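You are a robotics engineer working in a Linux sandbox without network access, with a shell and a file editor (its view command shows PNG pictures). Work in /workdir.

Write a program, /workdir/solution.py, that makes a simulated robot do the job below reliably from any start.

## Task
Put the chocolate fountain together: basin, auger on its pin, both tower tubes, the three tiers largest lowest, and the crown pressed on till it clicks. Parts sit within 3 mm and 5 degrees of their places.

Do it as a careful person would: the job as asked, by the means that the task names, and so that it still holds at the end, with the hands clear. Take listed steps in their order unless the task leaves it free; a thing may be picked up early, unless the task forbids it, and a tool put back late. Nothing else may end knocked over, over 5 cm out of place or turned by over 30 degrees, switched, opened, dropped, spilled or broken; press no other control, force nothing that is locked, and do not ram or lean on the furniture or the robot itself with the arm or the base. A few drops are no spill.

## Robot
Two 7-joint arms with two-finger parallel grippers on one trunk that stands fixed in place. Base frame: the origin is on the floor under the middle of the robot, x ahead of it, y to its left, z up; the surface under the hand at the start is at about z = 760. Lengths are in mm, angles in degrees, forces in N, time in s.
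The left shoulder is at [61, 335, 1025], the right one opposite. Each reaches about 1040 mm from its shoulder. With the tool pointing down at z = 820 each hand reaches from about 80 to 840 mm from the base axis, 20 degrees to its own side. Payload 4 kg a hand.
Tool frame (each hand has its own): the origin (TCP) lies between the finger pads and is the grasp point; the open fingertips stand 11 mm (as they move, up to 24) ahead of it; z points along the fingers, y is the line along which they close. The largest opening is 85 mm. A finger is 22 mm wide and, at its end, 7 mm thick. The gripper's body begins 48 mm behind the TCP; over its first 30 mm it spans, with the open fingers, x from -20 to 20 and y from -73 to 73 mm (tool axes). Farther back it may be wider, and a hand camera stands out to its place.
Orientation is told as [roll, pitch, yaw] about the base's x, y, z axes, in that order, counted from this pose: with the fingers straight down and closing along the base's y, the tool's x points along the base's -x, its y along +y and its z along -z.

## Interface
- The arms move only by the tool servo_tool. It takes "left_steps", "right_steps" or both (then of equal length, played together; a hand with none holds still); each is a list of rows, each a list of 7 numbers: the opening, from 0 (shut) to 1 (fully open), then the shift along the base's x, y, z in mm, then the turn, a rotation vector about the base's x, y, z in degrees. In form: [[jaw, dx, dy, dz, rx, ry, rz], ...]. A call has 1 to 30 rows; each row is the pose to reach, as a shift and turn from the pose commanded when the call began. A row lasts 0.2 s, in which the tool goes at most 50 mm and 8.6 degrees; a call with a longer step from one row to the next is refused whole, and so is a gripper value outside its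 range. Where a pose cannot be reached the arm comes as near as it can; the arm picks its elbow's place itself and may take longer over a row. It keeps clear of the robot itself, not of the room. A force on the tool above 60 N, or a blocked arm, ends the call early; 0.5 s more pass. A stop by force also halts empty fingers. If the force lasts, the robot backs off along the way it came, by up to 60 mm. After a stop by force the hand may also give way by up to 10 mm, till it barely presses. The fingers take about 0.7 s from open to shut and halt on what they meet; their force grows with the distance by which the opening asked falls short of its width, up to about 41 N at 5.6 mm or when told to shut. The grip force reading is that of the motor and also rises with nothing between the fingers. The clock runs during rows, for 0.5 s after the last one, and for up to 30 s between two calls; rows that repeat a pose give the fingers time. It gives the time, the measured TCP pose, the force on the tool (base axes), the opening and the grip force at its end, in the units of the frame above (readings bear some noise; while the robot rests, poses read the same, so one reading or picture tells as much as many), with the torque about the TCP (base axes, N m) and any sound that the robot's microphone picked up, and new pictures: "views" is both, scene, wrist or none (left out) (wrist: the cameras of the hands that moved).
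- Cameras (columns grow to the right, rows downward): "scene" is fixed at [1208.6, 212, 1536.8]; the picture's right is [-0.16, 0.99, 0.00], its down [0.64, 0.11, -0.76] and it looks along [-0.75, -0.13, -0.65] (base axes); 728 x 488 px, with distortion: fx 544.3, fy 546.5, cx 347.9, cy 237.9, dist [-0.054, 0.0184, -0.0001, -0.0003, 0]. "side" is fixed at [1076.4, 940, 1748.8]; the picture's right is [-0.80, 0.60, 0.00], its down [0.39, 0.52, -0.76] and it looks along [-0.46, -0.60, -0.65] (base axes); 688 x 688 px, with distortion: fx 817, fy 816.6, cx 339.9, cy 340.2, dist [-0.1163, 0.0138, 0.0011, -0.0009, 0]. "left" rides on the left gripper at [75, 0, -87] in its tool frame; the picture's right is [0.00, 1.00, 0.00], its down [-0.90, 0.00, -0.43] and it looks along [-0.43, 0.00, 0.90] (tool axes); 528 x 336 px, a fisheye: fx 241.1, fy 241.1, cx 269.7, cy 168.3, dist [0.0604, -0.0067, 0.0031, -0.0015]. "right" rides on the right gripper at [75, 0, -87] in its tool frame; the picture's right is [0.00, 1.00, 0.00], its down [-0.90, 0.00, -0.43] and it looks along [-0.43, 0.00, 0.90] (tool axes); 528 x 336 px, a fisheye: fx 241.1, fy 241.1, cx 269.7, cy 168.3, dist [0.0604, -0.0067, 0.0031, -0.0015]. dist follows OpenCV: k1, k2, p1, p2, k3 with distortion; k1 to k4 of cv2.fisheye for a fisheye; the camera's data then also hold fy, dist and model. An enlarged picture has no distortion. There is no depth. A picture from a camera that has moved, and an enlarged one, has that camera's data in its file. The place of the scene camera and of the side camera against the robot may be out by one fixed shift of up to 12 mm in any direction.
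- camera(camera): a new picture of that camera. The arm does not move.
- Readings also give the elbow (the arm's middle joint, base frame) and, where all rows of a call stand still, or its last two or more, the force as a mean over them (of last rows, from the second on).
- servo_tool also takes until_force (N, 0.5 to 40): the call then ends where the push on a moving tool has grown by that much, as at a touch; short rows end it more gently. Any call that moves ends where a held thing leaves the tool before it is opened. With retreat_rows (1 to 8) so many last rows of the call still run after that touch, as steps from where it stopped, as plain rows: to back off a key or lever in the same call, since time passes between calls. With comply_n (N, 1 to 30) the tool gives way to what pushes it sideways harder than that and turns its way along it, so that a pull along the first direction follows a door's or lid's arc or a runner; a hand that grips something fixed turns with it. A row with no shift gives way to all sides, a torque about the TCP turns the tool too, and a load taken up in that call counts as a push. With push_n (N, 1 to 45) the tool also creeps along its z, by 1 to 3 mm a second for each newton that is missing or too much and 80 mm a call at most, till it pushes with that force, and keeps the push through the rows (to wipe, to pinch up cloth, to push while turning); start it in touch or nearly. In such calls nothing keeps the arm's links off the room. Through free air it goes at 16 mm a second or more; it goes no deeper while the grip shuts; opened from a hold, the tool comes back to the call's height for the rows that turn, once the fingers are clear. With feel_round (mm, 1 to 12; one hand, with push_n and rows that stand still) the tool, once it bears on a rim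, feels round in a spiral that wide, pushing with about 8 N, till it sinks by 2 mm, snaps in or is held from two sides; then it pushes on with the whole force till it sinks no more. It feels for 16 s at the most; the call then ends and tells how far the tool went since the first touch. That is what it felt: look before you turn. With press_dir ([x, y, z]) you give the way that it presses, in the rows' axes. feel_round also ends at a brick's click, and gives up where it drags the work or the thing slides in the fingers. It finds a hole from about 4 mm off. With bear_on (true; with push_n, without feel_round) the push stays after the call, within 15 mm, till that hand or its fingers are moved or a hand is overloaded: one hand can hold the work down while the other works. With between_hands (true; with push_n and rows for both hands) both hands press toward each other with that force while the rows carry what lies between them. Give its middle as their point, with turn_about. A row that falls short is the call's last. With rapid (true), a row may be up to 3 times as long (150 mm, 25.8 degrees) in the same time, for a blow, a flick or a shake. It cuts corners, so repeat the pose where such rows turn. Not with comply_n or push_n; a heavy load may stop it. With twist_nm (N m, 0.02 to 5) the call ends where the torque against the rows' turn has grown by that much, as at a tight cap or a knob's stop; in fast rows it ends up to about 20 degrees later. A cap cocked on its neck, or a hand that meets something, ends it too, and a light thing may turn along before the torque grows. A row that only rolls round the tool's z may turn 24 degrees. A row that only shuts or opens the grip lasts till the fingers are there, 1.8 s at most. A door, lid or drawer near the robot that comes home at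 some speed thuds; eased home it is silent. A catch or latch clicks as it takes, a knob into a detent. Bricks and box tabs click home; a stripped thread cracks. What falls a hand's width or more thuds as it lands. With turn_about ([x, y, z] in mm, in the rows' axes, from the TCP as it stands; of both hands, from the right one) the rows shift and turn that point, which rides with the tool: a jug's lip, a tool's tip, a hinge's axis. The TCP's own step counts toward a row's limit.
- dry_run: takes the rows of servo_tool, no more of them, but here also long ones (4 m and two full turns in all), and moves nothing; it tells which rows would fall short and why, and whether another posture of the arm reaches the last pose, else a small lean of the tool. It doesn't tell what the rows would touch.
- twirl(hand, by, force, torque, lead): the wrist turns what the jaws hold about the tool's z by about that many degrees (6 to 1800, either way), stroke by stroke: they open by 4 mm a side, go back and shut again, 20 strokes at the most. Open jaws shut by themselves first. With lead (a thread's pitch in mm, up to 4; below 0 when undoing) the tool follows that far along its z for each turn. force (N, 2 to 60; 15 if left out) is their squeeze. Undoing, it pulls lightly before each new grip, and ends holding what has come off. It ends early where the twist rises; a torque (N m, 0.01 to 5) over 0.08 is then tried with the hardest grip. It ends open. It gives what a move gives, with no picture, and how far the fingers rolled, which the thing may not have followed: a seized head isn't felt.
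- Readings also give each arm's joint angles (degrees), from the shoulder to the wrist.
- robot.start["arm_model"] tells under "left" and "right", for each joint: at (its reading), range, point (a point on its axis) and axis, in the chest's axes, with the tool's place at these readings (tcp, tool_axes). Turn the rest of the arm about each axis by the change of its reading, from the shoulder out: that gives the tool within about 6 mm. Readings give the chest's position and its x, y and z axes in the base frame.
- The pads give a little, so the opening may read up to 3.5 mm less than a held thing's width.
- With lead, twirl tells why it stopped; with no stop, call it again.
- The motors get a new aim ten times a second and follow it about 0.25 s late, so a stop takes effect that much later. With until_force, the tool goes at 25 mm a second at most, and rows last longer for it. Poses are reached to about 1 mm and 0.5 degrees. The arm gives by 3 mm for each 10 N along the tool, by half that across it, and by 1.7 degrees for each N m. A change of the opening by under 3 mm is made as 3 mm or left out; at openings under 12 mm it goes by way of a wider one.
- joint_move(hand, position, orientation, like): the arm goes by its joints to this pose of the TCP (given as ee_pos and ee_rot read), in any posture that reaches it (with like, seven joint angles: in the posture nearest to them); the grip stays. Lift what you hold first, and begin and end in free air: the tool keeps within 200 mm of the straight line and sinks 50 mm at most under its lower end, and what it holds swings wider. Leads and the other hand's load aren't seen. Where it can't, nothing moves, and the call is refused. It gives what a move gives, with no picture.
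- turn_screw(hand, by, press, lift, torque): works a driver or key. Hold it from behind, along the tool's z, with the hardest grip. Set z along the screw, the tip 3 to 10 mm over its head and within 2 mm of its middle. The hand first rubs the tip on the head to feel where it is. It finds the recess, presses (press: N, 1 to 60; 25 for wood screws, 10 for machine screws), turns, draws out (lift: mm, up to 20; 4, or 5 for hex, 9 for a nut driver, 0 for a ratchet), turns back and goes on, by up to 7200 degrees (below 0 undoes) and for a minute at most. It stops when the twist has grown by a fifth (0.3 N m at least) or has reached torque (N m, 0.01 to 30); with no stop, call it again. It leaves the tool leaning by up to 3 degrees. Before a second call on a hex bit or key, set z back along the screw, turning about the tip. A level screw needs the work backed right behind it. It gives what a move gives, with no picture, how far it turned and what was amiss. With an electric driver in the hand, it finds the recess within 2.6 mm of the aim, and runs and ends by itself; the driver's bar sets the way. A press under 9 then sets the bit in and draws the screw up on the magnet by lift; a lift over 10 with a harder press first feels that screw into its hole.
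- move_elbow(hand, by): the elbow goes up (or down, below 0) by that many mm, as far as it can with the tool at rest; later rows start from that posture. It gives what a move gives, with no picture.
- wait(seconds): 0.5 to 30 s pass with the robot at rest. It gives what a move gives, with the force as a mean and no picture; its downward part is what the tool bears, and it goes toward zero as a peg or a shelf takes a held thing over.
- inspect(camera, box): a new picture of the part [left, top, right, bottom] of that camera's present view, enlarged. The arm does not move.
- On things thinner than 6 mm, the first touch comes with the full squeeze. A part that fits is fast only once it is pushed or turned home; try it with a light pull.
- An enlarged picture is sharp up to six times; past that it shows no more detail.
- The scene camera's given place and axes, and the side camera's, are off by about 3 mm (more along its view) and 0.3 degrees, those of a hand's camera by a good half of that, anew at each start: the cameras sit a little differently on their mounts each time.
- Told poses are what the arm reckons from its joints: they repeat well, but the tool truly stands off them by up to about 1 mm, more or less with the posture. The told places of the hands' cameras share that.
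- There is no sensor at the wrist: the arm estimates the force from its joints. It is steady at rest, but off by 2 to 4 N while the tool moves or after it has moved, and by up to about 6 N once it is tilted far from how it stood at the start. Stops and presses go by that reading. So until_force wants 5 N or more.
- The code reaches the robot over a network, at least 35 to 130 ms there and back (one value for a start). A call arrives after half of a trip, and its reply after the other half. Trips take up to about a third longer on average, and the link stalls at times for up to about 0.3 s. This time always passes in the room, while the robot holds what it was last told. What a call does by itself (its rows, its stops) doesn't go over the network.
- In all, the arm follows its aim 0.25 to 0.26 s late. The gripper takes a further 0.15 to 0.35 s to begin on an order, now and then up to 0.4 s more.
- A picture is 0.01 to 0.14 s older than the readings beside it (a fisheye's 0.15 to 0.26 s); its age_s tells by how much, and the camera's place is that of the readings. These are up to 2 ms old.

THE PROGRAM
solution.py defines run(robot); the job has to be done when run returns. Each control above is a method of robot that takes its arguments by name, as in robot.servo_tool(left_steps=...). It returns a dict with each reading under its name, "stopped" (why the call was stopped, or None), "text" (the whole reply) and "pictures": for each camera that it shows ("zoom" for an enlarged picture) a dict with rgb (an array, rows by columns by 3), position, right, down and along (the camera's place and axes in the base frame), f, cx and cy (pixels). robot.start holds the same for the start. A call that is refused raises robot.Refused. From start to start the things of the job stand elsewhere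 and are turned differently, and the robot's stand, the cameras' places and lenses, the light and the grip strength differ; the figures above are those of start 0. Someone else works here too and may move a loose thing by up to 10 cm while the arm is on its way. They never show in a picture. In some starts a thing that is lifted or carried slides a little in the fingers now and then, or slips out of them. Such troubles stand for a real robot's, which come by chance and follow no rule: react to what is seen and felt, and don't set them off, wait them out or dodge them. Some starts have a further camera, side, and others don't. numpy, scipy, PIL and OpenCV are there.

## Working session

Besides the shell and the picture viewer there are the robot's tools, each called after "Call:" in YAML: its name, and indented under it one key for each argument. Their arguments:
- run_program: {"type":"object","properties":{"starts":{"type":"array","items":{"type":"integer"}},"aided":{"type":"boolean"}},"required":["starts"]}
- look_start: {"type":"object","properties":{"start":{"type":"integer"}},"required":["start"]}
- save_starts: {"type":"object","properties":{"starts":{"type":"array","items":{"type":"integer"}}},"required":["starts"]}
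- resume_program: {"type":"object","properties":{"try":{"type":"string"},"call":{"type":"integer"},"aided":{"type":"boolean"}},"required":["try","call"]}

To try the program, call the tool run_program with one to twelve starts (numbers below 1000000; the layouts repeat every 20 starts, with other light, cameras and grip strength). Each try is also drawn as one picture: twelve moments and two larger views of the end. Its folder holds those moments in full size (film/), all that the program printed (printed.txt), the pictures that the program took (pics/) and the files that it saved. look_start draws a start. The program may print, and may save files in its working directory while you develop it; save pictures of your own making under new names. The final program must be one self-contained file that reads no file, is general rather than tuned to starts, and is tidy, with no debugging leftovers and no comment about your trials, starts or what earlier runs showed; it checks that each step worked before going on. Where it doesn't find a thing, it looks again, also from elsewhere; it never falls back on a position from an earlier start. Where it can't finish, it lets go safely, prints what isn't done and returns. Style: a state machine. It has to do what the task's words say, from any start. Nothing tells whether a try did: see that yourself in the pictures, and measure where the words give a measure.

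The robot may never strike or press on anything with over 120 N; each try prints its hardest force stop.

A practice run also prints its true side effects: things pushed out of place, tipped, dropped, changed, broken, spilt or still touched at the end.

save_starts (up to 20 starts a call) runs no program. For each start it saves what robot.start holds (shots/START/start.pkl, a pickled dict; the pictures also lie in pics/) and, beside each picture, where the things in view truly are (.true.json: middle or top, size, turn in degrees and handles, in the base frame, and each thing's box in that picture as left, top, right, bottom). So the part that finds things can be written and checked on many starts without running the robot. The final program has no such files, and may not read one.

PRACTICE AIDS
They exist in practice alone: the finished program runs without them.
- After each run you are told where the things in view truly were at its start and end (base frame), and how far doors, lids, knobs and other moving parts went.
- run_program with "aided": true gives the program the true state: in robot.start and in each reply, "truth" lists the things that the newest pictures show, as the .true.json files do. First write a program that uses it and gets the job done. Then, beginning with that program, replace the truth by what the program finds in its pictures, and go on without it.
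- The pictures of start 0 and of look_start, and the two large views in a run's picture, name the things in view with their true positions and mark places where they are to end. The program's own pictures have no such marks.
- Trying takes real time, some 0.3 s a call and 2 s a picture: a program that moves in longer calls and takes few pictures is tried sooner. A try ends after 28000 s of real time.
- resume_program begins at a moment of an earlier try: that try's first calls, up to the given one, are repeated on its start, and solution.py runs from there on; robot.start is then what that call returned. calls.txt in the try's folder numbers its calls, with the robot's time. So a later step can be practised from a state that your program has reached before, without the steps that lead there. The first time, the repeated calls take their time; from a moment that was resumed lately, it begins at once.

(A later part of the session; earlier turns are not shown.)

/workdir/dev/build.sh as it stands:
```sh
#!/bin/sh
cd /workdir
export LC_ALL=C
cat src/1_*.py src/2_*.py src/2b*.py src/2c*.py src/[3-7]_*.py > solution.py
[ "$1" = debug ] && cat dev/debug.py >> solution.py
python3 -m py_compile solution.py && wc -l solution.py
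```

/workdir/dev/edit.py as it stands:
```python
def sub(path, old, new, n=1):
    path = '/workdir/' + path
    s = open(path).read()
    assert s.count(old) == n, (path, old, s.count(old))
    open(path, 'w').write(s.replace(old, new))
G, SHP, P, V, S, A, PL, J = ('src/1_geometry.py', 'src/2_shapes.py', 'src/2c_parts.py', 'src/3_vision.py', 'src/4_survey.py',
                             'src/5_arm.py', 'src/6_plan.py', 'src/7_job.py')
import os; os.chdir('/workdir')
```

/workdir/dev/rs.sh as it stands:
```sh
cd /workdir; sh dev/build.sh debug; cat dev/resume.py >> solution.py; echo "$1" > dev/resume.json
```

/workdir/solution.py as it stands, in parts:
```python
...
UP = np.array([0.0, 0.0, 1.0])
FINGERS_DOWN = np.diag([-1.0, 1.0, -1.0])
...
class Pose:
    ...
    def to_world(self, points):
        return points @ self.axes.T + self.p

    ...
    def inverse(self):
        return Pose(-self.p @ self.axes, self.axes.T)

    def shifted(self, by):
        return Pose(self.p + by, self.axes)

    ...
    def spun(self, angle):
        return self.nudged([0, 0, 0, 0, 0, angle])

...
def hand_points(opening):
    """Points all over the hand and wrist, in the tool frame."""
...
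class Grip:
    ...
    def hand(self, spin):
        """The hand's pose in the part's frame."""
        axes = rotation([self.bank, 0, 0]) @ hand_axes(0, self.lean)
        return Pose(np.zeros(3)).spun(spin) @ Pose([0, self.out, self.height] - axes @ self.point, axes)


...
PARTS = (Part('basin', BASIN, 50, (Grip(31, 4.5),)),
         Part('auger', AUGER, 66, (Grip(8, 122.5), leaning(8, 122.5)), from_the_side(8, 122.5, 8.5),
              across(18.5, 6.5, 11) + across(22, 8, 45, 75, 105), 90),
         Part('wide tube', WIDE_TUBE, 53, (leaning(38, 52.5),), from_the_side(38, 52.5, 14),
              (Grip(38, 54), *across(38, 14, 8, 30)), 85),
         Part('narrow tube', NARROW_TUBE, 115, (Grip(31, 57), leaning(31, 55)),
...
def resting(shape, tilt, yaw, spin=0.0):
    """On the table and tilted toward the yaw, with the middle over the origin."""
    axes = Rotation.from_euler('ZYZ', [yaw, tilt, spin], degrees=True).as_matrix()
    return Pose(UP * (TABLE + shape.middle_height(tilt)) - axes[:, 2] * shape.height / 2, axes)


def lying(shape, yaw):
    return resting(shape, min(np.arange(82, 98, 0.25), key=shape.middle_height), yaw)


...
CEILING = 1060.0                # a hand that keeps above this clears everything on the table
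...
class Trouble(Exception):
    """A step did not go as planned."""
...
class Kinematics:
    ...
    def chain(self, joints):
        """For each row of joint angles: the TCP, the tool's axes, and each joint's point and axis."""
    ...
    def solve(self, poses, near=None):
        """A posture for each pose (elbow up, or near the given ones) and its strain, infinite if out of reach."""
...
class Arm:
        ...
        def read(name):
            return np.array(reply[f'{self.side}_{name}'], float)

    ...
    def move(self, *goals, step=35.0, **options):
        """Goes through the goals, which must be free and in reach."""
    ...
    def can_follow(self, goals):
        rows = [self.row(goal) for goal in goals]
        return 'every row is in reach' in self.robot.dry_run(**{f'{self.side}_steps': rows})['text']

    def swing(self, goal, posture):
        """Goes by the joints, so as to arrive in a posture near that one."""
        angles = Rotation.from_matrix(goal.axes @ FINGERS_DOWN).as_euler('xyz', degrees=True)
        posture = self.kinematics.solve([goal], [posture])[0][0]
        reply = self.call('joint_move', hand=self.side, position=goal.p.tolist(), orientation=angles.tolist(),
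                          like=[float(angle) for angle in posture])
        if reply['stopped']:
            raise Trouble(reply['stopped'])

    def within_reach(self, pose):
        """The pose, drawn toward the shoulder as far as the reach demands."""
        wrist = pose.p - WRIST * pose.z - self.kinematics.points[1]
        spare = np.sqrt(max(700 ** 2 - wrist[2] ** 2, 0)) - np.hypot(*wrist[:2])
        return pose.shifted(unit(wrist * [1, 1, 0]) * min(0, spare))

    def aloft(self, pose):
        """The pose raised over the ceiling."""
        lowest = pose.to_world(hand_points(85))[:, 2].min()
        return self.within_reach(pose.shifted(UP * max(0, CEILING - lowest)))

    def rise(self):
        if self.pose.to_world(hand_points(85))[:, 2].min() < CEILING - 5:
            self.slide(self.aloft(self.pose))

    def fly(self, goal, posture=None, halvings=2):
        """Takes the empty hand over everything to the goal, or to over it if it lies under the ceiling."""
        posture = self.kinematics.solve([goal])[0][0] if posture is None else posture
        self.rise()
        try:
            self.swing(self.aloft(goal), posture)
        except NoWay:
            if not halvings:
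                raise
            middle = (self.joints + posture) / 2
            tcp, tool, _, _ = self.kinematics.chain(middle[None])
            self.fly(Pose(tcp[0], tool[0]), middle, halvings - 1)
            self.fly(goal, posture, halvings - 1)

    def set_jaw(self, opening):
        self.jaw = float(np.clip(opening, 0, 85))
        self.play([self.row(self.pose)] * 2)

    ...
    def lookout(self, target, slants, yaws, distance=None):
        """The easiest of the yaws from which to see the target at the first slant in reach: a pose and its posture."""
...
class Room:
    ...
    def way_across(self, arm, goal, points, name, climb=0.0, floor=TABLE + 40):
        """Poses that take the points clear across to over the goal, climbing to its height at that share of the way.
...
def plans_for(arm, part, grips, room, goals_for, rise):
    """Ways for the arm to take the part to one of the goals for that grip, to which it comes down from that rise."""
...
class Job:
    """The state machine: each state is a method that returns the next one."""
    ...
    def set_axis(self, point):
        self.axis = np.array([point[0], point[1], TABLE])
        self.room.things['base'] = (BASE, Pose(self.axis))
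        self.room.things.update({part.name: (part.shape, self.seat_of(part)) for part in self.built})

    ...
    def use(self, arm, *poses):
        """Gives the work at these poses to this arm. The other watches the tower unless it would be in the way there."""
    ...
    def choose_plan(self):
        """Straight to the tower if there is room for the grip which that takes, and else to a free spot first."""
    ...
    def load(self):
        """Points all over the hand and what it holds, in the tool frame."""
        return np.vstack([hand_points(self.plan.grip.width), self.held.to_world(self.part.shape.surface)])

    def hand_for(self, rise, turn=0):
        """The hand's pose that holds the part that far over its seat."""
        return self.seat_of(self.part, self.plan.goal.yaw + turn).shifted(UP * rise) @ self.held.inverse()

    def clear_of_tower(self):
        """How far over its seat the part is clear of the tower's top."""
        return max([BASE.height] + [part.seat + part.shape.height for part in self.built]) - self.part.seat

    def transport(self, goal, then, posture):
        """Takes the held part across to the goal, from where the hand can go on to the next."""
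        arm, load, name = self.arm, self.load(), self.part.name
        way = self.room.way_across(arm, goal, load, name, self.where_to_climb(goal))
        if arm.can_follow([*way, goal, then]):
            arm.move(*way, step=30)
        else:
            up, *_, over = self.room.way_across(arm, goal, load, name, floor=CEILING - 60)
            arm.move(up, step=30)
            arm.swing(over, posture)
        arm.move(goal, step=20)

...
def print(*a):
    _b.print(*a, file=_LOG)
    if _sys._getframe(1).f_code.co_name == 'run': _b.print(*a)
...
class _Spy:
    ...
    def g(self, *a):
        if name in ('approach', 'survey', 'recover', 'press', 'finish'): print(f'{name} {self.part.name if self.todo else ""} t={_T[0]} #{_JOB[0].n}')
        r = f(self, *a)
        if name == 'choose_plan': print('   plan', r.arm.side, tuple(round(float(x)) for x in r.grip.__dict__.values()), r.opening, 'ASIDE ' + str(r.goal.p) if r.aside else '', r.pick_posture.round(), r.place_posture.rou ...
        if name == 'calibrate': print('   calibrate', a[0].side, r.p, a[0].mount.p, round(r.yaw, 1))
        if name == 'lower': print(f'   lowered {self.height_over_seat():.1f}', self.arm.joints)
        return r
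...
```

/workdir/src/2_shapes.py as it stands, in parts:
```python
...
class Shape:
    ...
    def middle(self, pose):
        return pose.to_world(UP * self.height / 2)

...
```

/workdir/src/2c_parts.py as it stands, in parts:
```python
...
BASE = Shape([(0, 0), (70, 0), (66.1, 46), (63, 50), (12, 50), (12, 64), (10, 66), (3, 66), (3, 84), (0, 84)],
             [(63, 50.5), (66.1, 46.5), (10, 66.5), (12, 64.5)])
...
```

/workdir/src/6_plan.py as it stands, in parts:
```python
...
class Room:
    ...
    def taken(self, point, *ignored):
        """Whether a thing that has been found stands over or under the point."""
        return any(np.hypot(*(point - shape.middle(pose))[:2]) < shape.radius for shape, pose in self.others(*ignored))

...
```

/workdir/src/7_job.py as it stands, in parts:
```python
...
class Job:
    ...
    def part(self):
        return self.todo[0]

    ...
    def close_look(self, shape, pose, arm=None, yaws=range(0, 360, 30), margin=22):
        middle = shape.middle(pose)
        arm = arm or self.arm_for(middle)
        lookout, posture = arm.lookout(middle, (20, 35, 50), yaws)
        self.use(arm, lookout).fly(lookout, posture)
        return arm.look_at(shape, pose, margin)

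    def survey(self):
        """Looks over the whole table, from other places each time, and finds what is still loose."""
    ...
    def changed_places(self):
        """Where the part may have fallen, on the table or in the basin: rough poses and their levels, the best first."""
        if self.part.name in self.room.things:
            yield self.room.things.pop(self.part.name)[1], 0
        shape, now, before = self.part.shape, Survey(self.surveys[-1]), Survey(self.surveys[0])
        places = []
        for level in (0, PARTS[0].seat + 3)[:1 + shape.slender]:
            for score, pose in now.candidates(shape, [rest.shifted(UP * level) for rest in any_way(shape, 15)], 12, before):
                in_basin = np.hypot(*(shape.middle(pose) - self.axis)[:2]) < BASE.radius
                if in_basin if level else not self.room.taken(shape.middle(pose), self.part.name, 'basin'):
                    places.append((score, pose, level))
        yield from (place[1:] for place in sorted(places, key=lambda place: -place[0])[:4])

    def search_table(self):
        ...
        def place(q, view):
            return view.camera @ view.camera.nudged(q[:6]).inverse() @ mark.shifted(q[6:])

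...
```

```bash
cd /workdir && cat > dev/e61.py <<'EOF'
from edit import *
sub(J, '''                in_basin = np.hypot(*(shape.middle(pose) - self.axis)[:2]) < BASE.radius
                if in_basin if level else not self.room.taken(shape.middle(pose), self.part.name, 'basin'):
                    places.append((score, pose, level))
        yield from (place[1:] for place in sorted(places, key=lambda place: -place[0])[:4])
''', '''                middle = shape.middle(pose)
                beyond_base = np.hypot(*(middle - self.axis)[:2]) - BASE.radius
                free = beyond_base > min(shape.radius, shape.height / 2) and not self.room.taken(middle, 'basin')
                if beyond_base < 0 if level else free:
                    places.append((score, pose, level))
        yield from (place[1:] for place in sorted(places, key=lambda place: -place[0])[:4])
''')
EOF
python dev/e61.py && sh dev/rs.sh '{"try":"020_start3","built":1,"order":["auger"],"tries":6}'; tail -5 runs/020_start3/printed.txt | cut -c1-300; sed -n '388,394p' runs/020_start3/calls.txt | cut -c1-150
```

```text
1737 solution.py
narrow tube [   1. -287.  275.] -> [ 165. -370.   18.] 93
wide tube [  62. -315.  269.] -> [ 269. -360.   22.] 85
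look the right hand cannot get a view of it
look the right hand cannot get a view of it
auger [  49. -141.  150.] -> [ -22. -195.   16.] 96
388 862.5 s wait
389 862.6 s inspect
390 865.7 s joint_move
391 866.8 s wait
392 866.8 s inspect
```

Call:
resume_program:
  try: "020_start3"
  call: 392
  aided: true

```text
start 3: the program ran to its end; ended at 2361 s after 559 calls; force stops 0; side effects: none; picture: runs/030_start3/film.png
truly, at the start (base frame, mm): fountain basin middle [477.0, 244.0, 778.0], turned -107.0 degrees; auger middle [505.0, -121.0, 842.0], turned -80.0 degrees; wide tower tube middle [516.0, -294.0, 798.0], turned -87.0 degrees; large fountain tier middle [428.0, 538.0, 779.0], turned -147.0 degrees; narrow tower tube middle [457.0, -409.0, 804.0], turned 149.0 degrees; medium fountain tier middle [390.0, -131.0, 780.0], turned 81.0 degrees; small fountain tier middle [411.0, -257.0, 777.0], turned -93.0 degrees; fountain crown middle [374.0, -390.0, 771.0], turned 14.0 degrees; spray bottle trigger middle [678.0, -408.0, 985.0], turned to -0.0 degrees (shut 0.0, open 20.0); turntable plate middle [712.0, 170.0, 871.0], turned to -0.0 degrees (shut 0.0, open 360.0); chocolate fountain base middle [455.0, 20.0, 802.0], turned -90.0 degrees; spray bottle middle [660.0, -440.0, 895.0], turned -120.0 degrees; drying stand middle [515.0, -180.0, 773.0], turned -80.0 degrees; brown tape roll middle [645.0, -70.0, 772.0], turned 110.0 degrees; cake turntable middle [712.0, 170.0, 807.0], turned 90.0 degrees; clear tape roll middle [660.0, -200.0, 772.0], turned 110.0 degrees
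truly, at the end (base frame, mm): fountain basin middle [455.0, 20.0, 828.0], turned -151.0 degrees; auger middle [435.0, -351.0, 771.0], turned 91.0 degrees; wide tower tube middle [724.0, -340.0, 782.0], turned 48.0 degrees; large fountain tier middle [450.0, 235.0, 779.0], turned 153.0 degrees; narrow tower tube middle [620.0, -350.0, 778.0], turned 151.0 degrees; medium fountain tier middle [406.0, -116.0, 780.0], turned 64.0 degrees; small fountain tier middle [399.0, -254.0, 777.0], turned -92.0 degrees; fountain crown middle [579.0, -15.0, 771.0], turned -115.0 degrees; spray bottle trigger middle [679.0, -408.0, 985.0], turned to -0.0 degrees (shut 0.0, open 20.0)
truly, parts that move: spray bottle trigger turns from 0 (shut) to 20 (open) degrees: -0 at the start, -0 to -0 on the way, -0 at the end; turntable plate turns from 0 (shut) to 360 (open) degrees: -0 at the start, -0 to -0 on the way, -0 at the end
auger: it found no way there; nothing moved
auger: it found no way there; nothing moved
auger: it found no way there; nothing moved
auger: it found no way there; nothing moved
Not done: auger, wide tube, narrow tube, large tier, medium tier, small tier, crown
calls 556 cpu 1249 MB 444
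```

```bash
cd /workdir; grep -v "   measure " runs/030_start3/log.txt | cut -c1-230 | head -70
```

```text
survey auger t=0.0 #0
   find_base fountain ba m=0.83 mid=[455.06  19.83 827.57] tilt=0.0 moved=[ 1.06 -0.17 -0.43] err=[ 0.06 -0.17 -0.43] ttilt=0
   search_tower auger m=0.21 mid=[452.87  16.04 898.9 ] tilt=0.5 moved=[-2.19 -3.79  2.9 ]
   measure_fallen auger m=0.50 mid=[ 436.05 -173.85  772.38] tilt=91.5 moved=[ 12.05   4.15 -27.64] err=[ 3.05  1.15 -3.62] ttilt=96 dyaw=0.6
   measure_fallen auger m=0.38 mid=[ 433.62 -174.67  775.  ] tilt=94.0 moved=[-2.43 -0.82  2.62] err=[ 0.62  0.33 -1.  ] ttilt=96 dyaw=1.7
   measure_fallen auger m=0.64 mid=[ 432.14 -176.34  778.21] tilt=99.1 moved=[  8.14   1.66 -21.82] err=[-0.86 -1.34  2.21] ttilt=96 dyaw=-4.3
   measure_fallen auger m=0.39 mid=[ 432.15 -175.2   774.27] tilt=95.8 moved=[ 0.01  1.14 -3.94] err=[-0.85 -0.2  -1.73] ttilt=96 dyaw=-3.2
   measure_fallen auger m=0.62 mid=[ 432.67 -175.03  779.7 ] tilt=98.5 moved=[  8.67   2.97 -20.32] err=[-0.33 -0.03  3.7 ] ttilt=96 dyaw=-3.0
   measure_fallen auger m=0.41 mid=[ 432.4  -175.04  774.1 ] tilt=95.2 moved=[-0.27 -0.01 -5.6 ] err=[-0.6  -0.04 -1.9 ] ttilt=96 dyaw=-2.5
approach auger t=1142.2 #95
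   plan right (22, 45, 90, 0, 8, 0, 0) 32.0 ASIDE [ 495.  -350.   775.5] [ -5.  42. -40. 114.  48.  36. 136.] [-31.  42. -42. 115.  44.  40. 141.] 39 47
   still_there auger m=0.44 mid=[ 432.62 -174.95  775.8 ] tilt=95.2 moved=[ 0.22  0.09 -0.04] err=[-0.38  0.05 -0.2 ] ttilt=96 dyaw=-2.4
   still_there auger m=0.50 mid=[ 432.32 -175.14  775.83] tilt=95.2 moved=[-0.3  -0.19  0.02] err=[-0.68 -0.14 -0.17] ttilt=96 dyaw=-2.7
   still_there auger m=0.52 mid=[ 432.35 -175.09  775.86] tilt=95.2 moved=[0.03 0.05 0.03] err=[-0.65 -0.09 -0.14] ttilt=96 dyaw=-2.4
   #117 servo_tool [450.4, -350.7, 786.8] F [0.6, 0.7, 1.0] w 21.6 ['stopped in row 6 (right hand): touch']
survey auger t=1212.3 #121
   find_base fountain ba m=0.82 mid=[454.97  19.46 828.04] tilt=0.0 moved=[-1.03 -0.54  0.04] err=[-0.03 -0.54  0.04] ttilt=0
   measure_fallen auger m=0.54 mid=[ 427.96 -349.63  768.19] tilt=89.1 moved=[  2.24   0.52 -31.83] err=[ 1.96  1.37 -2.81] ttilt=90 dyaw=-4.5
   measure_fallen auger m=0.43 mid=[ 426.38 -350.22  771.49] tilt=89.2 moved=[-1.58 -0.59  3.3 ] err=[0.38 0.78 0.49] ttilt=90 dyaw=-1.6
   measure_fallen auger m=0.67 mid=[ 426.33 -348.3   766.31] tilt=90.4 moved=[  0.61   1.86 -33.71] err=[ 0.33  2.7  -4.69] ttilt=90 dyaw=1.6
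   measure_fallen auger m=0.42 mid=[ 426.3  -350.26  771.58] tilt=89.4 moved=[-0.03 -1.96  5.26] err=[0.3  0.74 0.58] ttilt=90 dyaw=-1.2
   measure_fallen auger m=0.46 mid=[ 408.29 -350.88  772.34] tilt=86.3 moved=[-17.43  -0.73 -27.68] err=[-17.71   0.12   1.34] ttilt=90 dyaw=-179.1
   measure_fallen auger m=0.29 mid=[ 407.42 -350.54  771.3 ] tilt=88.3 moved=[-0.87  0.34 -1.04] err=[-18.58   0.46   0.3 ] ttilt=90 dyaw=-179.9
approach auger t=1412.1 #203
   plan right (8, 134, 90, 0, 8, 0, 0) 30.0  [-31.  35. -37. 131.  45.  29. 139.] [  69.   60.  -15.   97.   86.  106. -157.] 0 29
   still_there auger m=0.53 mid=[ 426.47 -349.89  771.8 ] tilt=89.2 moved=[ 0.08  0.33 -0.32] err=[0.47 1.11 0.8 ] ttilt=90 dyaw=-1.8
   still_there auger m=0.57 mid=[ 426.02 -350.1   771.4 ] tilt=89.2 moved=[-0.44 -0.21 -0.39] err=[0.02 0.9  0.4 ] ttilt=90 dyaw=-1.8
   still_there auger m=0.42 mid=[ 425.06 -350.01  771.57] tilt=89.2 moved=[-0.96  0.08  0.17] err=[-0.94  0.99  0.57] ttilt=90 dyaw=-1.6
   #219 dry_run None F None w None ['right hand would fall short: row 4, 5, 6 (row 4: joint 6, 7 at its end (1 is at the shoulder); short by 110.0 mm and 47.0 degrees; another posture of the arm reaches the ']
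   #221 joint_move REFUSED it found no way there; nothing moved
auger: it found no way there; nothing moved
recover auger t=1469.1 #221
   #224 servo_tool [362.9, -350.8, 788.4] F [-0.1, 0.9, 2.0] w 7.6 ['stopped in row 23 (right hand): touch']
survey auger t=1493.1 #229
   find_base fountain ba m=0.82 mid=[455.28  19.7  827.8 ] tilt=0.0 moved=[ 1.28 -0.3  -0.2 ] err=[ 0.28 -0.3  -0.2 ] ttilt=0
   measure_fallen auger m=0.49 mid=[ 430.26 -350.1   769.63] tilt=88.7 moved=[  1.02   0.02 -30.39] err=[ 1.26  0.9  -1.37] ttilt=90 dyaw=-4.6
   measure_fallen auger m=0.44 mid=[ 429.15 -350.68  771.11] tilt=89.7 moved=[-1.11 -0.58  1.48] err=[0.15 0.32 0.11] ttilt=90 dyaw=-0.1
   measure_fallen auger m=0.68 mid=[ 429.67 -349.03  765.84] tilt=90.3 moved=[  0.43   1.09 -34.18] err=[ 0.67  1.97 -5.16] ttilt=90 dyaw=2.0
   measure_fallen auger m=0.43 mid=[ 429.21 -350.65  771.06] tilt=89.6 moved=[-0.46 -1.61  5.22] err=[0.21 0.35 0.06] ttilt=90 dyaw=-0.4
   measure_fallen auger m=0.54 mid=[ 429.1  -351.44  767.85] tilt=90.7 moved=[ -0.14  -1.31 -32.17] err=[ 0.1  -0.44 -3.15] ttilt=90 dyaw=3.6
   measure_fallen auger m=0.44 mid=[ 429.2  -350.66  771.14] tilt=89.7 moved=[0.11 0.77 3.29] err=[0.2  0.34 0.14] ttilt=90 dyaw=-0.2
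approach auger t=1685.0 #310
   plan right (8, 134, 90, 0, 8, 0, 0) 30.0  [-31.  35. -36. 131.  46.  28. 138.] [  71.   61.  -12.   92.   82.  105. -154.] 0 30
   still_there auger m=0.54 mid=[ 429.68 -349.99  771.39] tilt=89.7 moved=[ 0.48  0.67 -0.36] err=[0.68 1.01 0.39] ttilt=90 dyaw=-0.1
   still_there auger m=0.59 mid=[ 429.56 -350.13  770.84] tilt=89.7 moved=[-0.12 -0.14 -0.55] err=[ 0.56  0.87 -0.16] ttilt=90 dyaw=-0.2
   still_there auger m=0.41 mid=[ 429.76 -349.84  770.94] tilt=89.7 moved=[0.2  0.29 0.1 ] err=[ 0.76  1.16 -0.06] ttilt=90 dyaw=0.1
   #327 dry_run None F None w None ['right hand would fall short: row 4, 5, 6 (row 4: joint 6, 7 at its end (1 is at the shoulder); short by 117.0 mm and 48.0 degrees; another posture of the arm reaches the ']
   #329 joint_move REFUSED it found no way there; nothing moved
auger: it found no way there; nothing moved
recover auger t=1746.9 #329
   #332 servo_tool [365.6, -351.9, 787.8] F [1.1, 0.5, 1.9] w 7.6 ['stopped in row 23 (right hand): touch']
survey auger t=1771.1 #337
   find_base fountain ba m=0.82 mid=[455.    19.58 827.55] tilt=0.0 moved=[ 1.   -0.42 -0.45] err=[-0.   -0.42 -0.45] ttilt=0
   measure_fallen auger m=0.50 mid=[ 432.41 -350.05  770.55] tilt=88.6 moved=[  1.07   0.56 -29.47] err=[ 0.41  0.95 -0.45] ttilt=90 dyaw=-5.0
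   measure_fallen auger m=0.42 mid=[ 431.95 -350.35  769.92] tilt=88.5 moved=[-0.46 -0.29 -0.64] err=[-0.05  0.65 -1.08] ttilt=90 dyaw=-2.4
   measure_fallen auger m=0.68 mid=[ 432.61 -348.97  765.85] tilt=90.5 moved=[  1.27   1.64 -34.17] err=[ 0.61  2.03 -5.15] ttilt=90 dyaw=2.4
   measure_fallen auger m=0.40 mid=[ 432.04 -350.25  769.8 ] tilt=88.5 moved=[-0.57 -1.29  3.95] err=[ 0.04  0.75 -1.2 ] ttilt=90 dyaw=-2.9
   measure_fallen auger m=0.50 mid=[ 432.06 -350.82  773.04] tilt=91.2 moved=[  0.72  -0.21 -26.98] err=[0.06 0.18 2.04] ttilt=90 dyaw=0.5
   measure_fallen auger m=0.37 mid=[ 431.59 -351.09  771.66] tilt=89.8 moved=[-0.48 -0.26 -1.38] err=[-0.41 -0.09  0.66] ttilt=90 dyaw=-0.1
approach auger t=1977.3 #418
   plan right (8, 134, 90, 0, 8, 0, 0) 30.0  [-32.  36. -38. 129.  44.  31. 141.] [  71.   61.  -12.   92.   82.  105. -154.] 0 30
   still_there auger m=0.55 mid=[ 431.57 -350.72  772.49] tilt=88.5 moved=[-0.39 -0.38 -0.17] err=[-0.43  0.28  1.49] ttilt=90 dyaw=-2.9
   still_there auger m=0.51 mid=[ 431.29 -350.56  772.64] tilt=88.5 moved=[-0.28  0.16  0.16] err=[-0.71  0.44  1.64] ttilt=90 dyaw=-2.9
   still_there auger m=0.46 mid=[ 429.17 -350.33  772.65] tilt=88.5 moved=[-2.12  0.23  0.  ] err=[-2.83  0.67  1.65] ttilt=90 dyaw=-2.8
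   #435 dry_run None F None w None ['right hand would fall short: row 4, 5, 6 (row 4: joint 6, 7 at its end (1 is at the shoulder); short by 119.0 mm and 49.0 degrees; another posture of the arm reaches the ']
   #437 joint_move REFUSED it found no way there; nothing moved
auger: it found no way there; nothing moved
recover auger t=2039.9 #437
   #440 servo_tool [368.1, -352.3, 790.2] F [0.4, 1.1, 0.1] w 7.6 ['stopped in row 23 (right hand): touch']
survey auger t=2063.9 #445
```

View /workdir/runs/030_start3/film.png

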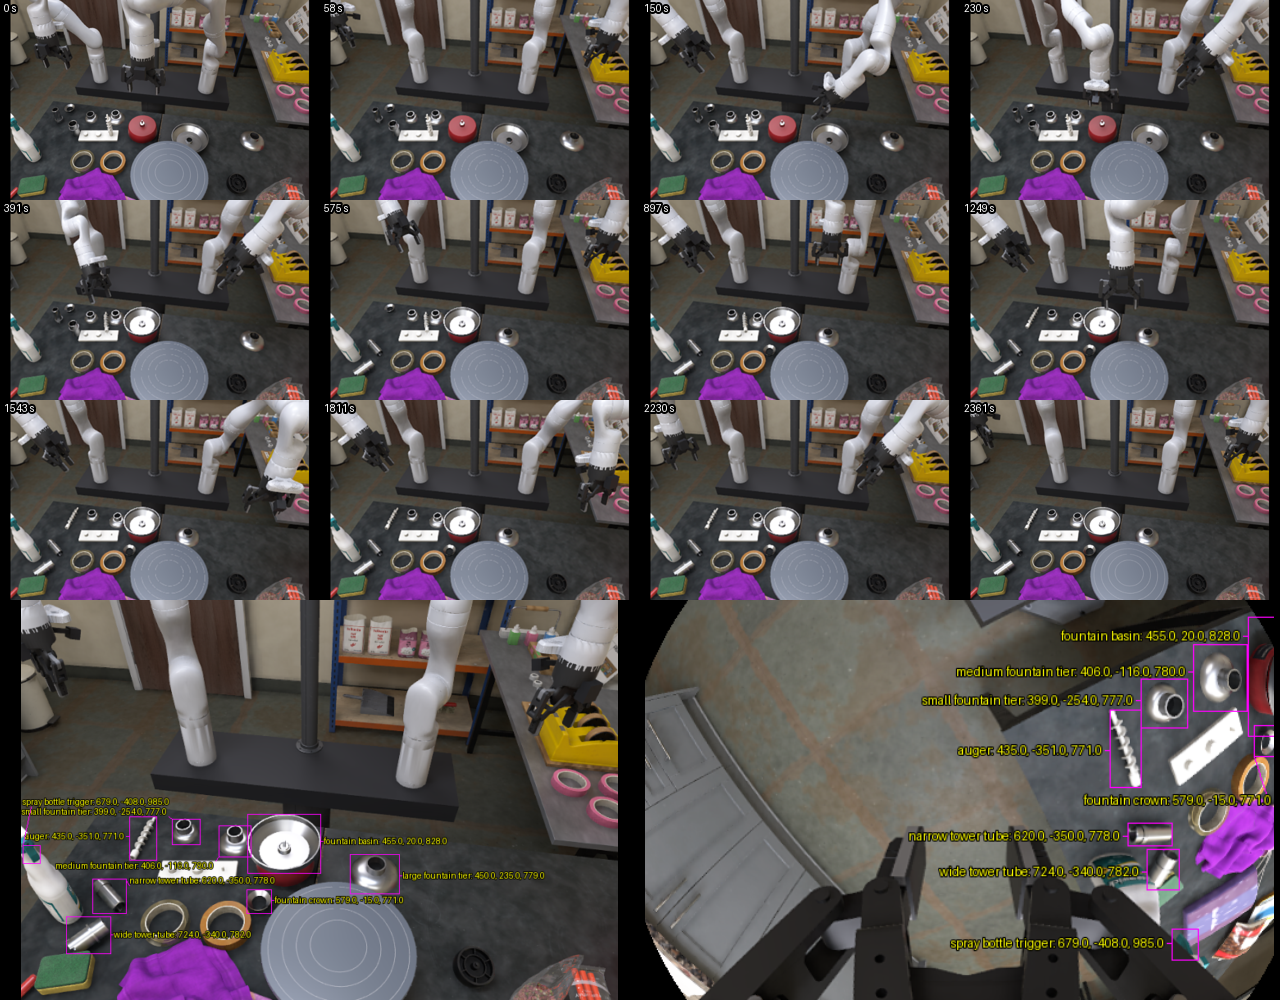

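```bash
cd /workdir && cat > dev/e62.py <<'EOF'
from edit import *
s = open('/workdir/' + A).read()
a = s.index('    def swing(self, goal, posture):'); b = s.index('    def within_reach')
sub(A, s[a:b], '''    def swing(self, goal, posture, load=None, halvings=2):
        """Goes by the joints to a posture near that one, in halves where the robot finds no way for the whole."""
        angles = Rotation.from_matrix(goal.axes @ FINGERS_DOWN).as_euler('xyz', degrees=True)
        like = self.kinematics.solve([goal], [posture])[0][0]
        try:
            reply = self.call('joint_move', hand=self.side, position=goal.p.tolist(), orientation=angles.tolist(), like=like.tolist())
            if reply['stopped']:
                raise Trouble(reply['stopped'])
        except NoWay:
            if not halvings:
                raise
            middle = (self.joints + posture) / 2
            tcp, tool, _, _ = self.kinematics.chain(middle[None])
            self.swing(self.aloft(Pose(tcp[0], tool[0]), load), middle, load, halvings - 1)
            self.swing(goal, posture, load, halvings - 1)

''')
sub(A, '''    def aloft(self, pose):
        """The pose raised over the ceiling."""
        lowest = pose.to_world(hand_points(85))[:, 2].min()
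''', '''    def aloft(self, pose, load=None):
        """The pose raised so that the open hand, or else the points of the load, are over the ceiling."""
        lowest = pose.to_world(hand_points(85) if load is None else load)[:, 2].min()
''')
a = s.index('    def fly(self'); b = s.index('    def set_jaw')
sub(A, s[a:b], '''    def fly(self, goal, posture=None):
        """Takes the empty hand over everything to the goal, or to over it if it lies under the ceiling."""
        self.rise()
        self.swing(self.aloft(goal), self.kinematics.solve([goal])[0][0] if posture is None else posture)

''')
sub(J, '''            arm.swing(over, posture)
''', '''            arm.swing(over, posture, load)
''')
EOF
python dev/e62.py && cat > dev/swingtest.py <<'EOF'


def run(robot):
    spy = _Spy(robot); _JOB.append(spy); job = Job(spy)
    rng = np.random.default_rng(1)
    job.todo = list(PARTS[1:]); job.set_axis([455, 20]); job.pin = Pose(job.axis)
    job.room.distances = np.full((130, 254, 58), 100, np.float32)
    job.room.area = cv2.convexHull(np.float32([[300, -450], [600, -450], [600, 550], [300, 550]]))
    cases = [(1, [429, -350], 180)] + [(int(rng.choice([1, 1, 2, 3])), [rng.uniform(330, 620), rng.choice([-1, -1, -1, 1]) * rng.uniform(200, 420)], rng.uniform(0, 360)) for _ in range(17)]
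    for k, xy, yaw in cases:
        job.todo = list(PARTS[k:]); job.room.things = {}; job.set_axis([455, 20]); part = job.part
        pose = lying(part.shape, yaw).shifted([*xy, 0]); job.room.things[part.name] = (part.shape, pose)
        try:
            job.plan = job.choose_plan()
            if job.plan.aside: _b.print(part.name, 'aside'); continue
            pick = pose @ job.plan.hand
            arm = job.use(job.plan.arm, pick, job.plan.goal @ job.plan.hand)
            arm.fly(pick, job.plan.pick_posture)
            job.held = job.plan.hand.inverse(); load = job.load(); goal = job.hand_for(job.clear_of_tower() + 25)
            up, *_, over = job.room.way_across(arm, goal, load, part.name, floor=CEILING - 60)
            follow = arm.can_follow([up, over, goal])
            n = spy.n; j0 = arm.joints
            calls = []
            old = arm.call
            def call(c, **kw):
                q = arm.joints
                try: r = old(c, **kw)
                except NoWay: calls.append('x'); raise
                path = np.linspace(q, arm.joints, 20); tcp, tool, _, _ = arm.kinematics.chain(path)
                calls.append(round(min(Pose(t, a).to_world(load)[:, 2].min() for t, a in zip(tcp, tool))))
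                return r
            arm.call = call
            try:
                if not follow: arm.swing(over, job.plan.place_posture, load)
            finally: arm.call = old
            _b.print(part.name, np.round(xy), round(yaw), arm.side, 'follow' if follow else calls, j0.round(), arm.joints.round())
        except Trouble as t:
            _b.print(part.name, np.round(xy), round(yaw), 'TROUBLE', t)
EOF
sh dev/build.sh debug && cat dev/swingtest.py >> solution.py
```

```text
1735 solution.py
```

Call:
run_program:
  starts: [3]
  aided: true

```text
start 3: the program ran to its end; ended at 254 s after 42 calls; force stops 0; side effects: none; picture: runs/031_start3/film.png
truly, at the start (base frame, mm): fountain basin middle [477.0, 244.0, 778.0], turned -107.0 degrees; auger middle [505.0, -121.0, 842.0], turned -80.0 degrees; wide tower tube middle [516.0, -294.0, 798.0], turned -87.0 degrees; large fountain tier middle [428.0, 538.0, 779.0], turned -147.0 degrees; narrow tower tube middle [457.0, -409.0, 804.0], turned 149.0 degrees; medium fountain tier middle [390.0, -131.0, 780.0], turned 81.0 degrees; small fountain tier middle [411.0, -257.0, 777.0], turned -93.0 degrees; fountain crown middle [374.0, -390.0, 771.0], turned 14.0 degrees; spray bottle trigger middle [678.0, -408.0, 985.0], turned to -0.0 degrees (shut 0.0, open 20.0); turntable plate middle [712.0, 170.0, 871.0], turned to -0.0 degrees (shut 0.0, open 360.0); chocolate fountain base middle [455.0, 20.0, 802.0], turned -90.0 degrees; spray bottle middle [660.0, -440.0, 895.0], turned -120.0 degrees; drying stand middle [515.0, -180.0, 773.0], turned -80.0 degrees; brown tape roll middle [645.0, -70.0, 772.0], turned 110.0 degrees; cake turntable middle [712.0, 170.0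, 807.0], turned 90.0 degrees; clear tape roll middle [660.0, -200.0, 772.0], turned 110.0 degrees
truly, at the end (base frame, mm): fountain basin middle [477.0, 244.0, 778.0], turned -107.0 degrees; auger middle [505.0, -121.0, 842.0], turned -80.0 degrees; wide tower tube middle [516.0, -294.0, 798.0], turned -87.0 degrees; large fountain tier middle [428.0, 538.0, 779.0], turned -147.0 degrees; narrow tower tube middle [457.0, -409.0, 804.0], turned 149.0 degrees; medium fountain tier middle [390.0, -131.0, 780.0], turned 81.0 degrees; small fountain tier middle [411.0, -257.0, 777.0], turned -93.0 degrees; fountain crown middle [374.0, -390.0, 771.0], turned 14.0 degrees; spray bottle trigger middle [678.0, -408.0, 985.0], turned to -0.0 degrees (shut 0.0, open 20.0); chocolate fountain base middle [455.0, 20.0, 802.0], turned -90.0 degrees; drying stand middle [515.0, -180.0, 773.0], turned -80.0 degrees; spray bottle middle [660.0, -440.0, 895.0], turned -120.0 degrees; turntable plate middle [712.0, 170.0, 871.0], turned to -0.0 degrees (shut 0.0, open 360.0); clear tape roll middle [660.0, -200.0, 772.0], turned 110.0 degrees; brown tape roll middle [645.0, -70.0, 772.0], turned 110.0 degrees
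truly, parts that move: spray bottle trigger turns from 0 (shut) to 20 (open) degrees: -0 at the start, -0 to -0 on the way, -0 at the end; turntable plate turns from 0 (shut) to 360 (open) degrees: -0 at the start, -0 to -0 on the way, -0 at the end
auger [ 429 -350] 180 left follow [ 71.  49. -25.  37.  48.  94. -83.] [ 71.  49. -25.  37.  48.  94. -83.]
auger aside
auger [ 453. -382.] 147 right follow [-28.  -5. -30. 107.   6.  65. 143.] [-28.  -5. -30. 107.   6.  65. 143.]
wide tube [ 338. -366.] 194 right follow [-66.  -8. -28. 108. -21.  84.  52.] [-66.  -8. -28. 108. -21.  84.  52.]
narrow tube [ 559. -267.] 163 right follow [-13.  15. -36.  89.  22.  64. 136.] [-13.  15. -36.  89.  22.  64. 136.]
narrow tube [ 447. -245.] 94 right follow [  8.  19. -29.  83.  25.  90.  56.] [  8.  19. -29.  83.  25.  90.  56.]
auger [411. 307.] 353 left follow [-13.  30. -32.  68.  13. 101.  -9.] [-13.  30. -32.  68.  13. 101.  -9.]
wide tube [540. 319.] 100 left follow [-38.  27. -32.  76. -11.  81.  91.] [-38.  27. -32.  76. -11.  81.  91.]
wide tube [ 611. -314.] 42 right follow [ -1.  47. -27.  34.  25. 110.  29.] [ -1.  47. -27.  34.  25. 110.  29.]
auger aside
auger [ 483. -301.] 22 right [966] [ -2.  39. -27.  50.  18. 108.   5.] [-26.  27. -42. 106. -70.  60. 122.]
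auger [ 577. -330.] 94 right follow [ 10.  38. -30.  60.  43. 102.  60.] [ 10.  38. -30.  60.  43. 102.  60.]
auger [478. 312.] 271 left follow [  0.  23. -32.  78.  25.  91.  56.] [  0.  23. -32.  78.  25.  91.  56.]
auger [ 568. -350.] 283 right follow [-32.  47. -26.  41.  -9. 108. -67.] [-32.  47. -26.  41.  -9. 108. -67.]
narrow tube [ 563. -242.] 29 right follow [ -3.  36. -31.  56.  18.  95.   7.] [ -3.  36. -31.  56.  18.  95.   7.]
auger [580. 393.] 170 left follow [-40.  13. -34.  91.   3.  64.  17.] [-40.  13. -34.  91.   3.  64.  17.]
wide tube [ 332. -342.] 259 right follow [-65.   0. -29. 106. -22.  85. 119.] [-65.   0. -29. 106. -22.  85. 119.]
auger [412. 247.] 230 left follow [ 22.   6. -33. 104.  33.  81.  68.] [ 22.   6. -33. 104.  33.  81.  68.]
```

```bash
cd /workdir && python - <<'EOF'
s = open('dev/swingtest.py').read()
a = s.index('    cases = '); b = s.index('    for k, xy')
s = s[:a] + '''    cases = [(1, [429, -350], 180), (1, [429, -350], 170), (1, [429, -300], 200), (1, [400, -250], 180)]
    def cheapest(grips, goals_for, rise):
        return min(plans_for(job.arms['right'], job.part, [g for g in grips if g.lean == 90][:1], job.room, goals_for, rise), key=lambda p: p.cost, default=None)
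    job.cheapest = cheapest; job.tries = 9
''' + s[b:]
open('dev/swingtest2.py', 'w').write(s)
EOF
sh dev/build.sh debug && cat dev/swingtest2.py >> solution.py
```

```text
1735 solution.py
```

Call:
run_program:
  starts: [3]
  aided: true

```text
start 3: the program ran to its end; ended at 0 s after 0 calls; force stops 0; side effects: none; picture: runs/032_start3/film.png
truly, at the start (base frame, mm): fountain basin middle [477.0, 244.0, 778.0], turned -107.0 degrees; auger middle [505.0, -121.0, 842.0], turned -80.0 degrees; wide tower tube middle [516.0, -294.0, 798.0], turned -87.0 degrees; large fountain tier middle [428.0, 538.0, 779.0], turned -147.0 degrees; narrow tower tube middle [457.0, -409.0, 804.0], turned 149.0 degrees; medium fountain tier middle [390.0, -131.0, 780.0], turned 81.0 degrees; small fountain tier middle [411.0, -257.0, 777.0], turned -93.0 degrees; fountain crown middle [374.0, -390.0, 771.0], turned 14.0 degrees; spray bottle trigger middle [678.0, -408.0, 985.0], turned to -0.0 degrees (shut 0.0, open 20.0); turntable plate middle [712.0, 170.0, 871.0], turned to -0.0 degrees (shut 0.0, open 360.0); chocolate fountain base middle [455.0, 20.0, 802.0], turned -90.0 degrees; spray bottle middle [660.0, -440.0, 895.0], turned -120.0 degrees; drying stand middle [515.0, -180.0, 773.0], turned -80.0 degrees; brown tape roll middle [645.0, -70.0, 772.0], turned 110.0 degrees; cake turntable middle [712.0, 170.0, 807.0], turned 90.0 degrees; clear tape roll middle [660.0, -200.0, 772.0], turned 110.0 degrees
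truly, at the end (base frame, mm): fountain basin middle [477.0, 244.0, 778.0], turned -107.0 degrees; auger middle [505.0, -121.0, 842.0], turned -80.0 degrees; wide tower tube middle [516.0, -294.0, 798.0], turned -87.0 degrees; large fountain tier middle [428.0, 538.0, 779.0], turned -147.0 degrees; narrow tower tube middle [457.0, -409.0, 804.0], turned 149.0 degrees; medium fountain tier middle [390.0, -131.0, 780.0], turned 81.0 degrees; small fountain tier middle [411.0, -257.0, 777.0], turned -93.0 degrees; fountain crown middle [374.0, -390.0, 771.0], turned 14.0 degrees; spray bottle trigger middle [678.0, -408.0, 985.0], turned to -0.0 degrees (shut 0.0, open 20.0); turntable plate middle [712.0, 170.0, 871.0], turned to -0.0 degrees (shut 0.0, open 360.0); chocolate fountain base middle [455.0, 20.0, 802.0], turned -90.0 degrees; spray bottle middle [660.0, -440.0, 895.0], turned -120.0 degrees; drying stand middle [515.0, -180.0, 773.0], turned -80.0 degrees; brown tape roll middle [645.0, -70.0, 772.0], turned 110.0 degrees; cake turntable middle [712.0, 170.0, 807.0], turned 90.0 degrees; clear tape roll middle [660.0, -200.0, 772.0], turned 110.0 degrees
truly, parts that move: spray bottle trigger turns from 0 (shut) to 20 (open) degrees: -0 at the start, -0 to -0 on the way, -0 at the end; turntable plate turns from 0 (shut) to 360 (open) degrees: -0 at the start, -0 to -0 on the way, -0 at the end
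auger [ 429 -350] 180 TROUBLE neither hand can take it
auger [ 429 -350] 170 TROUBLE neither hand can take it
auger [ 429 -300] 200 TROUBLE neither hand can take it
auger [ 400 -250] 180 TROUBLE neither hand can take it
```

```bash
cd /workdir && python - <<'EOF'
s = open('dev/swingtest2.py').read()
s = s.replace("cases = [(1, [429, -350], 180), (1, [429, -350], 170), (1, [429, -300], 200), (1, [400, -250], 180)]", "cases = [(1, [429, -350], 180)] * 8; spins = iter(range(5, 90, 11))")
s = s.replace("pose = lying(part.shape, yaw).shifted([*xy, 0]);", "pose = lying(part.shape, yaw).shifted([*xy, 0]).spun(next(spins));")
open('dev/swingtest2.py', 'w').write(s)
EOF
sh dev/build.sh debug && cat dev/swingtest2.py >> solution.py
```

```text
1735 solution.py
```

Call:
run_program:
  starts: [3]
  aided: true

```text
start 3: the program ran to its end; ended at 163 s after 21 calls; force stops 0; side effects: none; picture: runs/033_start3/film.png
truly, at the start (base frame, mm): fountain basin middle [477.0, 244.0, 778.0], turned -107.0 degrees; auger middle [505.0, -121.0, 842.0], turned -80.0 degrees; wide tower tube middle [516.0, -294.0, 798.0], turned -87.0 degrees; large fountain tier middle [428.0, 538.0, 779.0], turned -147.0 degrees; narrow tower tube middle [457.0, -409.0, 804.0], turned 149.0 degrees; medium fountain tier middle [390.0, -131.0, 780.0], turned 81.0 degrees; small fountain tier middle [411.0, -257.0, 777.0], turned -93.0 degrees; fountain crown middle [374.0, -390.0, 771.0], turned 14.0 degrees; spray bottle trigger middle [678.0, -408.0, 985.0], turned to -0.0 degrees (shut 0.0, open 20.0); turntable plate middle [712.0, 170.0, 871.0], turned to -0.0 degrees (shut 0.0, open 360.0); chocolate fountain base middle [455.0, 20.0, 802.0], turned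 -90.0 degrees; spray bottle middle [660.0, -440.0, 895.0], turned -120.0 degrees; drying stand middle [515.0, -180.0, 773.0], turned -80.0 degrees; brown tape roll middle [645.0, -70.0, 772.0], turned 110.0 degrees; cake turntable middle [712.0, 170.0, 807.0], turned 90.0 degrees; clear tape roll middle [660.0, -200.0, 772.0], turned 110.0 degrees
truly, at the end (base frame, mm): fountain basin middle [477.0, 244.0, 778.0], turned -107.0 degrees; auger middle [505.0, -121.0, 842.0], turned -80.0 degrees; wide tower tube middle [516.0, -294.0, 798.0], turned -87.0 degrees; large fountain tier middle [428.0, 538.0, 779.0], turned -147.0 degrees; narrow tower tube middle [457.0, -409.0, 804.0], turned 149.0 degrees; medium fountain tier middle [390.0, -131.0, 780.0], turned 81.0 degrees; small fountain tier middle [411.0, -257.0, 777.0], turned -93.0 degrees; fountain crown middle [374.0, -390.0, 771.0], turned 14.0 degrees; chocolate fountain base middle [455.0, 20.0, 802.0], turned -90.0 degrees; turntable plate middle [712.0, 170.0, 871.0], turned to -0.0 degrees (shut 0.0, open 360.0); brown tape roll middle [645.0, -70.0, 772.0], turned 110.0 degrees; drying stand middle [515.0, -180.0, 773.0], turned -80.0 degrees
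truly, parts that move: spray bottle trigger turns from 0 (shut) to 20 (open) degrees: -0 at the start, -0 to -0 on the way, -0 at the end; turntable plate turns from 0 (shut) to 360 (open) degrees: -0 at the start, -0 to -0 on the way, -0 at the end
auger [ 429 -350] 180 right [986] [ -71.   32. -105.  101.   31.   89.  143.] [  56.   33.  -33.  115.  101.  103. -142.]
auger [ 429 -350] 180 right [981] [ -71.   33. -105.  101.   31.   89.  143.] [  64.   36.  -23.  103.   93.  106. -138.]
auger [ 429 -350] 180 right [975] [ -71.   33. -105.  100.   32.   89.  143.] [  71.   41.  -12.   90.   84.  108. -132.]
auger [ 429 -350] 180 right [967] [ -71.   33. -105.  100.   31.   89.  143.] [  75.   47.   -1.   76.   77.  110. -126.]
auger [ 429 -350] 180 right [951] [ -71.   32. -105.  101.   31.   89.  143.] [  78.   54.   12.   62.   68.  113. -117.]
auger [ 429 -350] 180 TROUBLE neither hand can take it
auger [ 429 -350] 180 TROUBLE it found no way there; nothing moved
auger [ 429 -350] 180 TROUBLE neither hand can take it
```

```bash
cd /workdir && cat runs/033_start3/log.txt | cut -c1-400
```

```text
   plan right (8, 134, 90, 0, 8, 0, 0) 30.0  [-31.  35. -36. 131.  46.  28. 137.] [  59.   60.  -29.  117.  104.  113. -168.] 0 37
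   #3 dry_run None F None w None ['right hand would fall short: row 2, 3 (row 2: joint 6, 7 at its end (1 is at the shoulder); short by 163.0 mm and 75.0 degrees; another posture of the arm reaches the las']
   plan right (8, 134, 90, 0, 8, 0, 0) 30.0  [-31.  35. -36. 131.  46.  28. 137.] [  66.   59.  -20.  105.   93.  107. -162.] 0 29
   #6 dry_run None F None w None ['right hand would fall short: row 2, 3 (row 2: joint 6, 7 at its end (1 is at the shoulder); short by 185.0 mm and 82.0 degrees; another posture of the arm reaches the las']
   plan right (8, 134, 90, 0, 8, 0, 0) 30.0  [-31.  35. -36. 131.  46.  28. 137.] [  71.   61.  -12.   92.   82.  105. -155.] 0 29
   #10 dry_run None F None w None ['right hand would fall short: row 2, 3 (row 2: joint 6, 7 at its end (1 is at the shoulder); short by 203.0 mm and 85.0 degrees; another posture of the arm reaches the las']
   plan right (8, 134, 90, 0, 8, 0, 0) 30.0  [-31.  35. -36. 131.  46.  28. 137.] [  73.   64.   -5.   79.   73.  107. -146.] 0 37
   #13 dry_run None F None w None ['right hand would fall short: row 2, 3 (row 2: joint 6, 7 at its end (1 is at the shoulder); short by 221.0 mm and 87.0 degrees; another posture of the arm reaches the las']
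   plan right (8, 134, 90, 0, 8, 0, 0) 30.0  [-31.  35. -36. 131.  46.  28. 137.] [  74.   69.    3.   64.   65.  111. -137.] 0 54
   #16 dry_run None F None w None ['right hand would fall short: row 2, 3 (row 2: joint 6, 7 at its end (1 is at the shoulder); short by 235.0 mm and 88.0 degrees; another posture of the arm reaches the las']
   plan right (8, 134, 90, 0, 8, 0, 0) 30.0  [-31.  35. -36. 131.  46.  28. 137.] [-22.  72. -48.  93. -47.  63. 137.] 0 14
   #18 joint_move REFUSED it found no way there; nothing moved
   #20 joint_move REFUSED it found no way there; nothing moved
   #21 joint_move REFUSED it found no way there; nothing moved
```

```bash
cd /workdir && cat > dev/swingtest3.py <<'EOF'


def run(robot):
    spy = _Spy(robot); _JOB.append(spy); job = Job(spy)
    rng = np.random.default_rng(5)
    job.todo = list(PARTS[1:]); job.set_axis([455, 20]); job.pin = Pose(job.axis); job.tries = 9
    job.room.distances = np.full((130, 254, 58), 100, np.float32)
    calls = []
    for arm in job.arms.values():
        def call(c, old=arm.call, **kw):
            try: r = old(c, **kw)
            except NoWay: calls.append('x'); raise
            if c == 'joint_move': calls.append('.')
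            return r
        arm.call = call
    for n in range(70):
        k = int(rng.choice([1, 1, 2, 3, 6, 7])); sign = rng.choice([-1, -1, 1]); xy = [rng.uniform(330, 620), sign * rng.uniform(150, 420)]; yaw = rng.uniform(0, 360)
        job.todo = list(PARTS[k:]); job.room.things = {}; job.set_axis([455, 20]); part = job.part
        pose = (lying(part.shape, yaw) if k < 4 else resting(part.shape, 114, yaw)).shifted([*xy, 0]).spun(rng.uniform(0, 90)); job.room.things[part.name] = (part.shape, pose)
        only = job.arms['left' if sign > 0 else 'right']
        job.cheapest = lambda grips, goals_for, rise: min(plans_for(only, job.part, grips, job.room, goals_for, rise), key=lambda p: p.cost, default=None)
        calls.clear(); stage = 'plan'
        try:
            job.plan = job.choose_plan()
            pick = pose @ job.plan.hand; stage = 'use'
            arm = job.use(job.plan.arm, pick, job.plan.goal @ job.plan.hand); stage = 'fly'; calls.append('|')
            arm.fly(pick, job.plan.pick_posture); stage = 'carry'; calls.append('|')
            job.held = job.plan.hand.inverse(); load = job.load(); goal = job.hand_for(job.clear_of_tower() + 25)
            up, *_, over = job.room.way_across(arm, goal, load, part.name, floor=CEILING - 60)
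            if arm.can_follow([up, over]): arm.move(up, over)
            else: arm.swing(over, job.plan.place_posture, load)
            stage = 'verify'; calls.append('|'); j = arm.joints
            arm.rise(); look, posture = arm.lookout(job.axis + UP * 150, (20, 35, 50), range(0, 360, 30))
            job.use(arm, look).fly(look, posture)
            if 'x' in calls: _b.print(n, part.name, arm.side, ''.join(calls), j.round())
        except Trouble as t:
            if stage != 'plan': _b.print(n, part.name, np.round(xy), round(yaw), 'TROUBLE', stage, ''.join(calls), str(t)[:40], only.joints.round(), job.plan.pick_posture.round(), job.plan.place_posture.round())
            else: _b.print(n, part.name, 'no plan')
EOF
sh dev/build.sh debug && cat dev/swingtest3.py >> solution.py
```

```text
1735 solution.py
```

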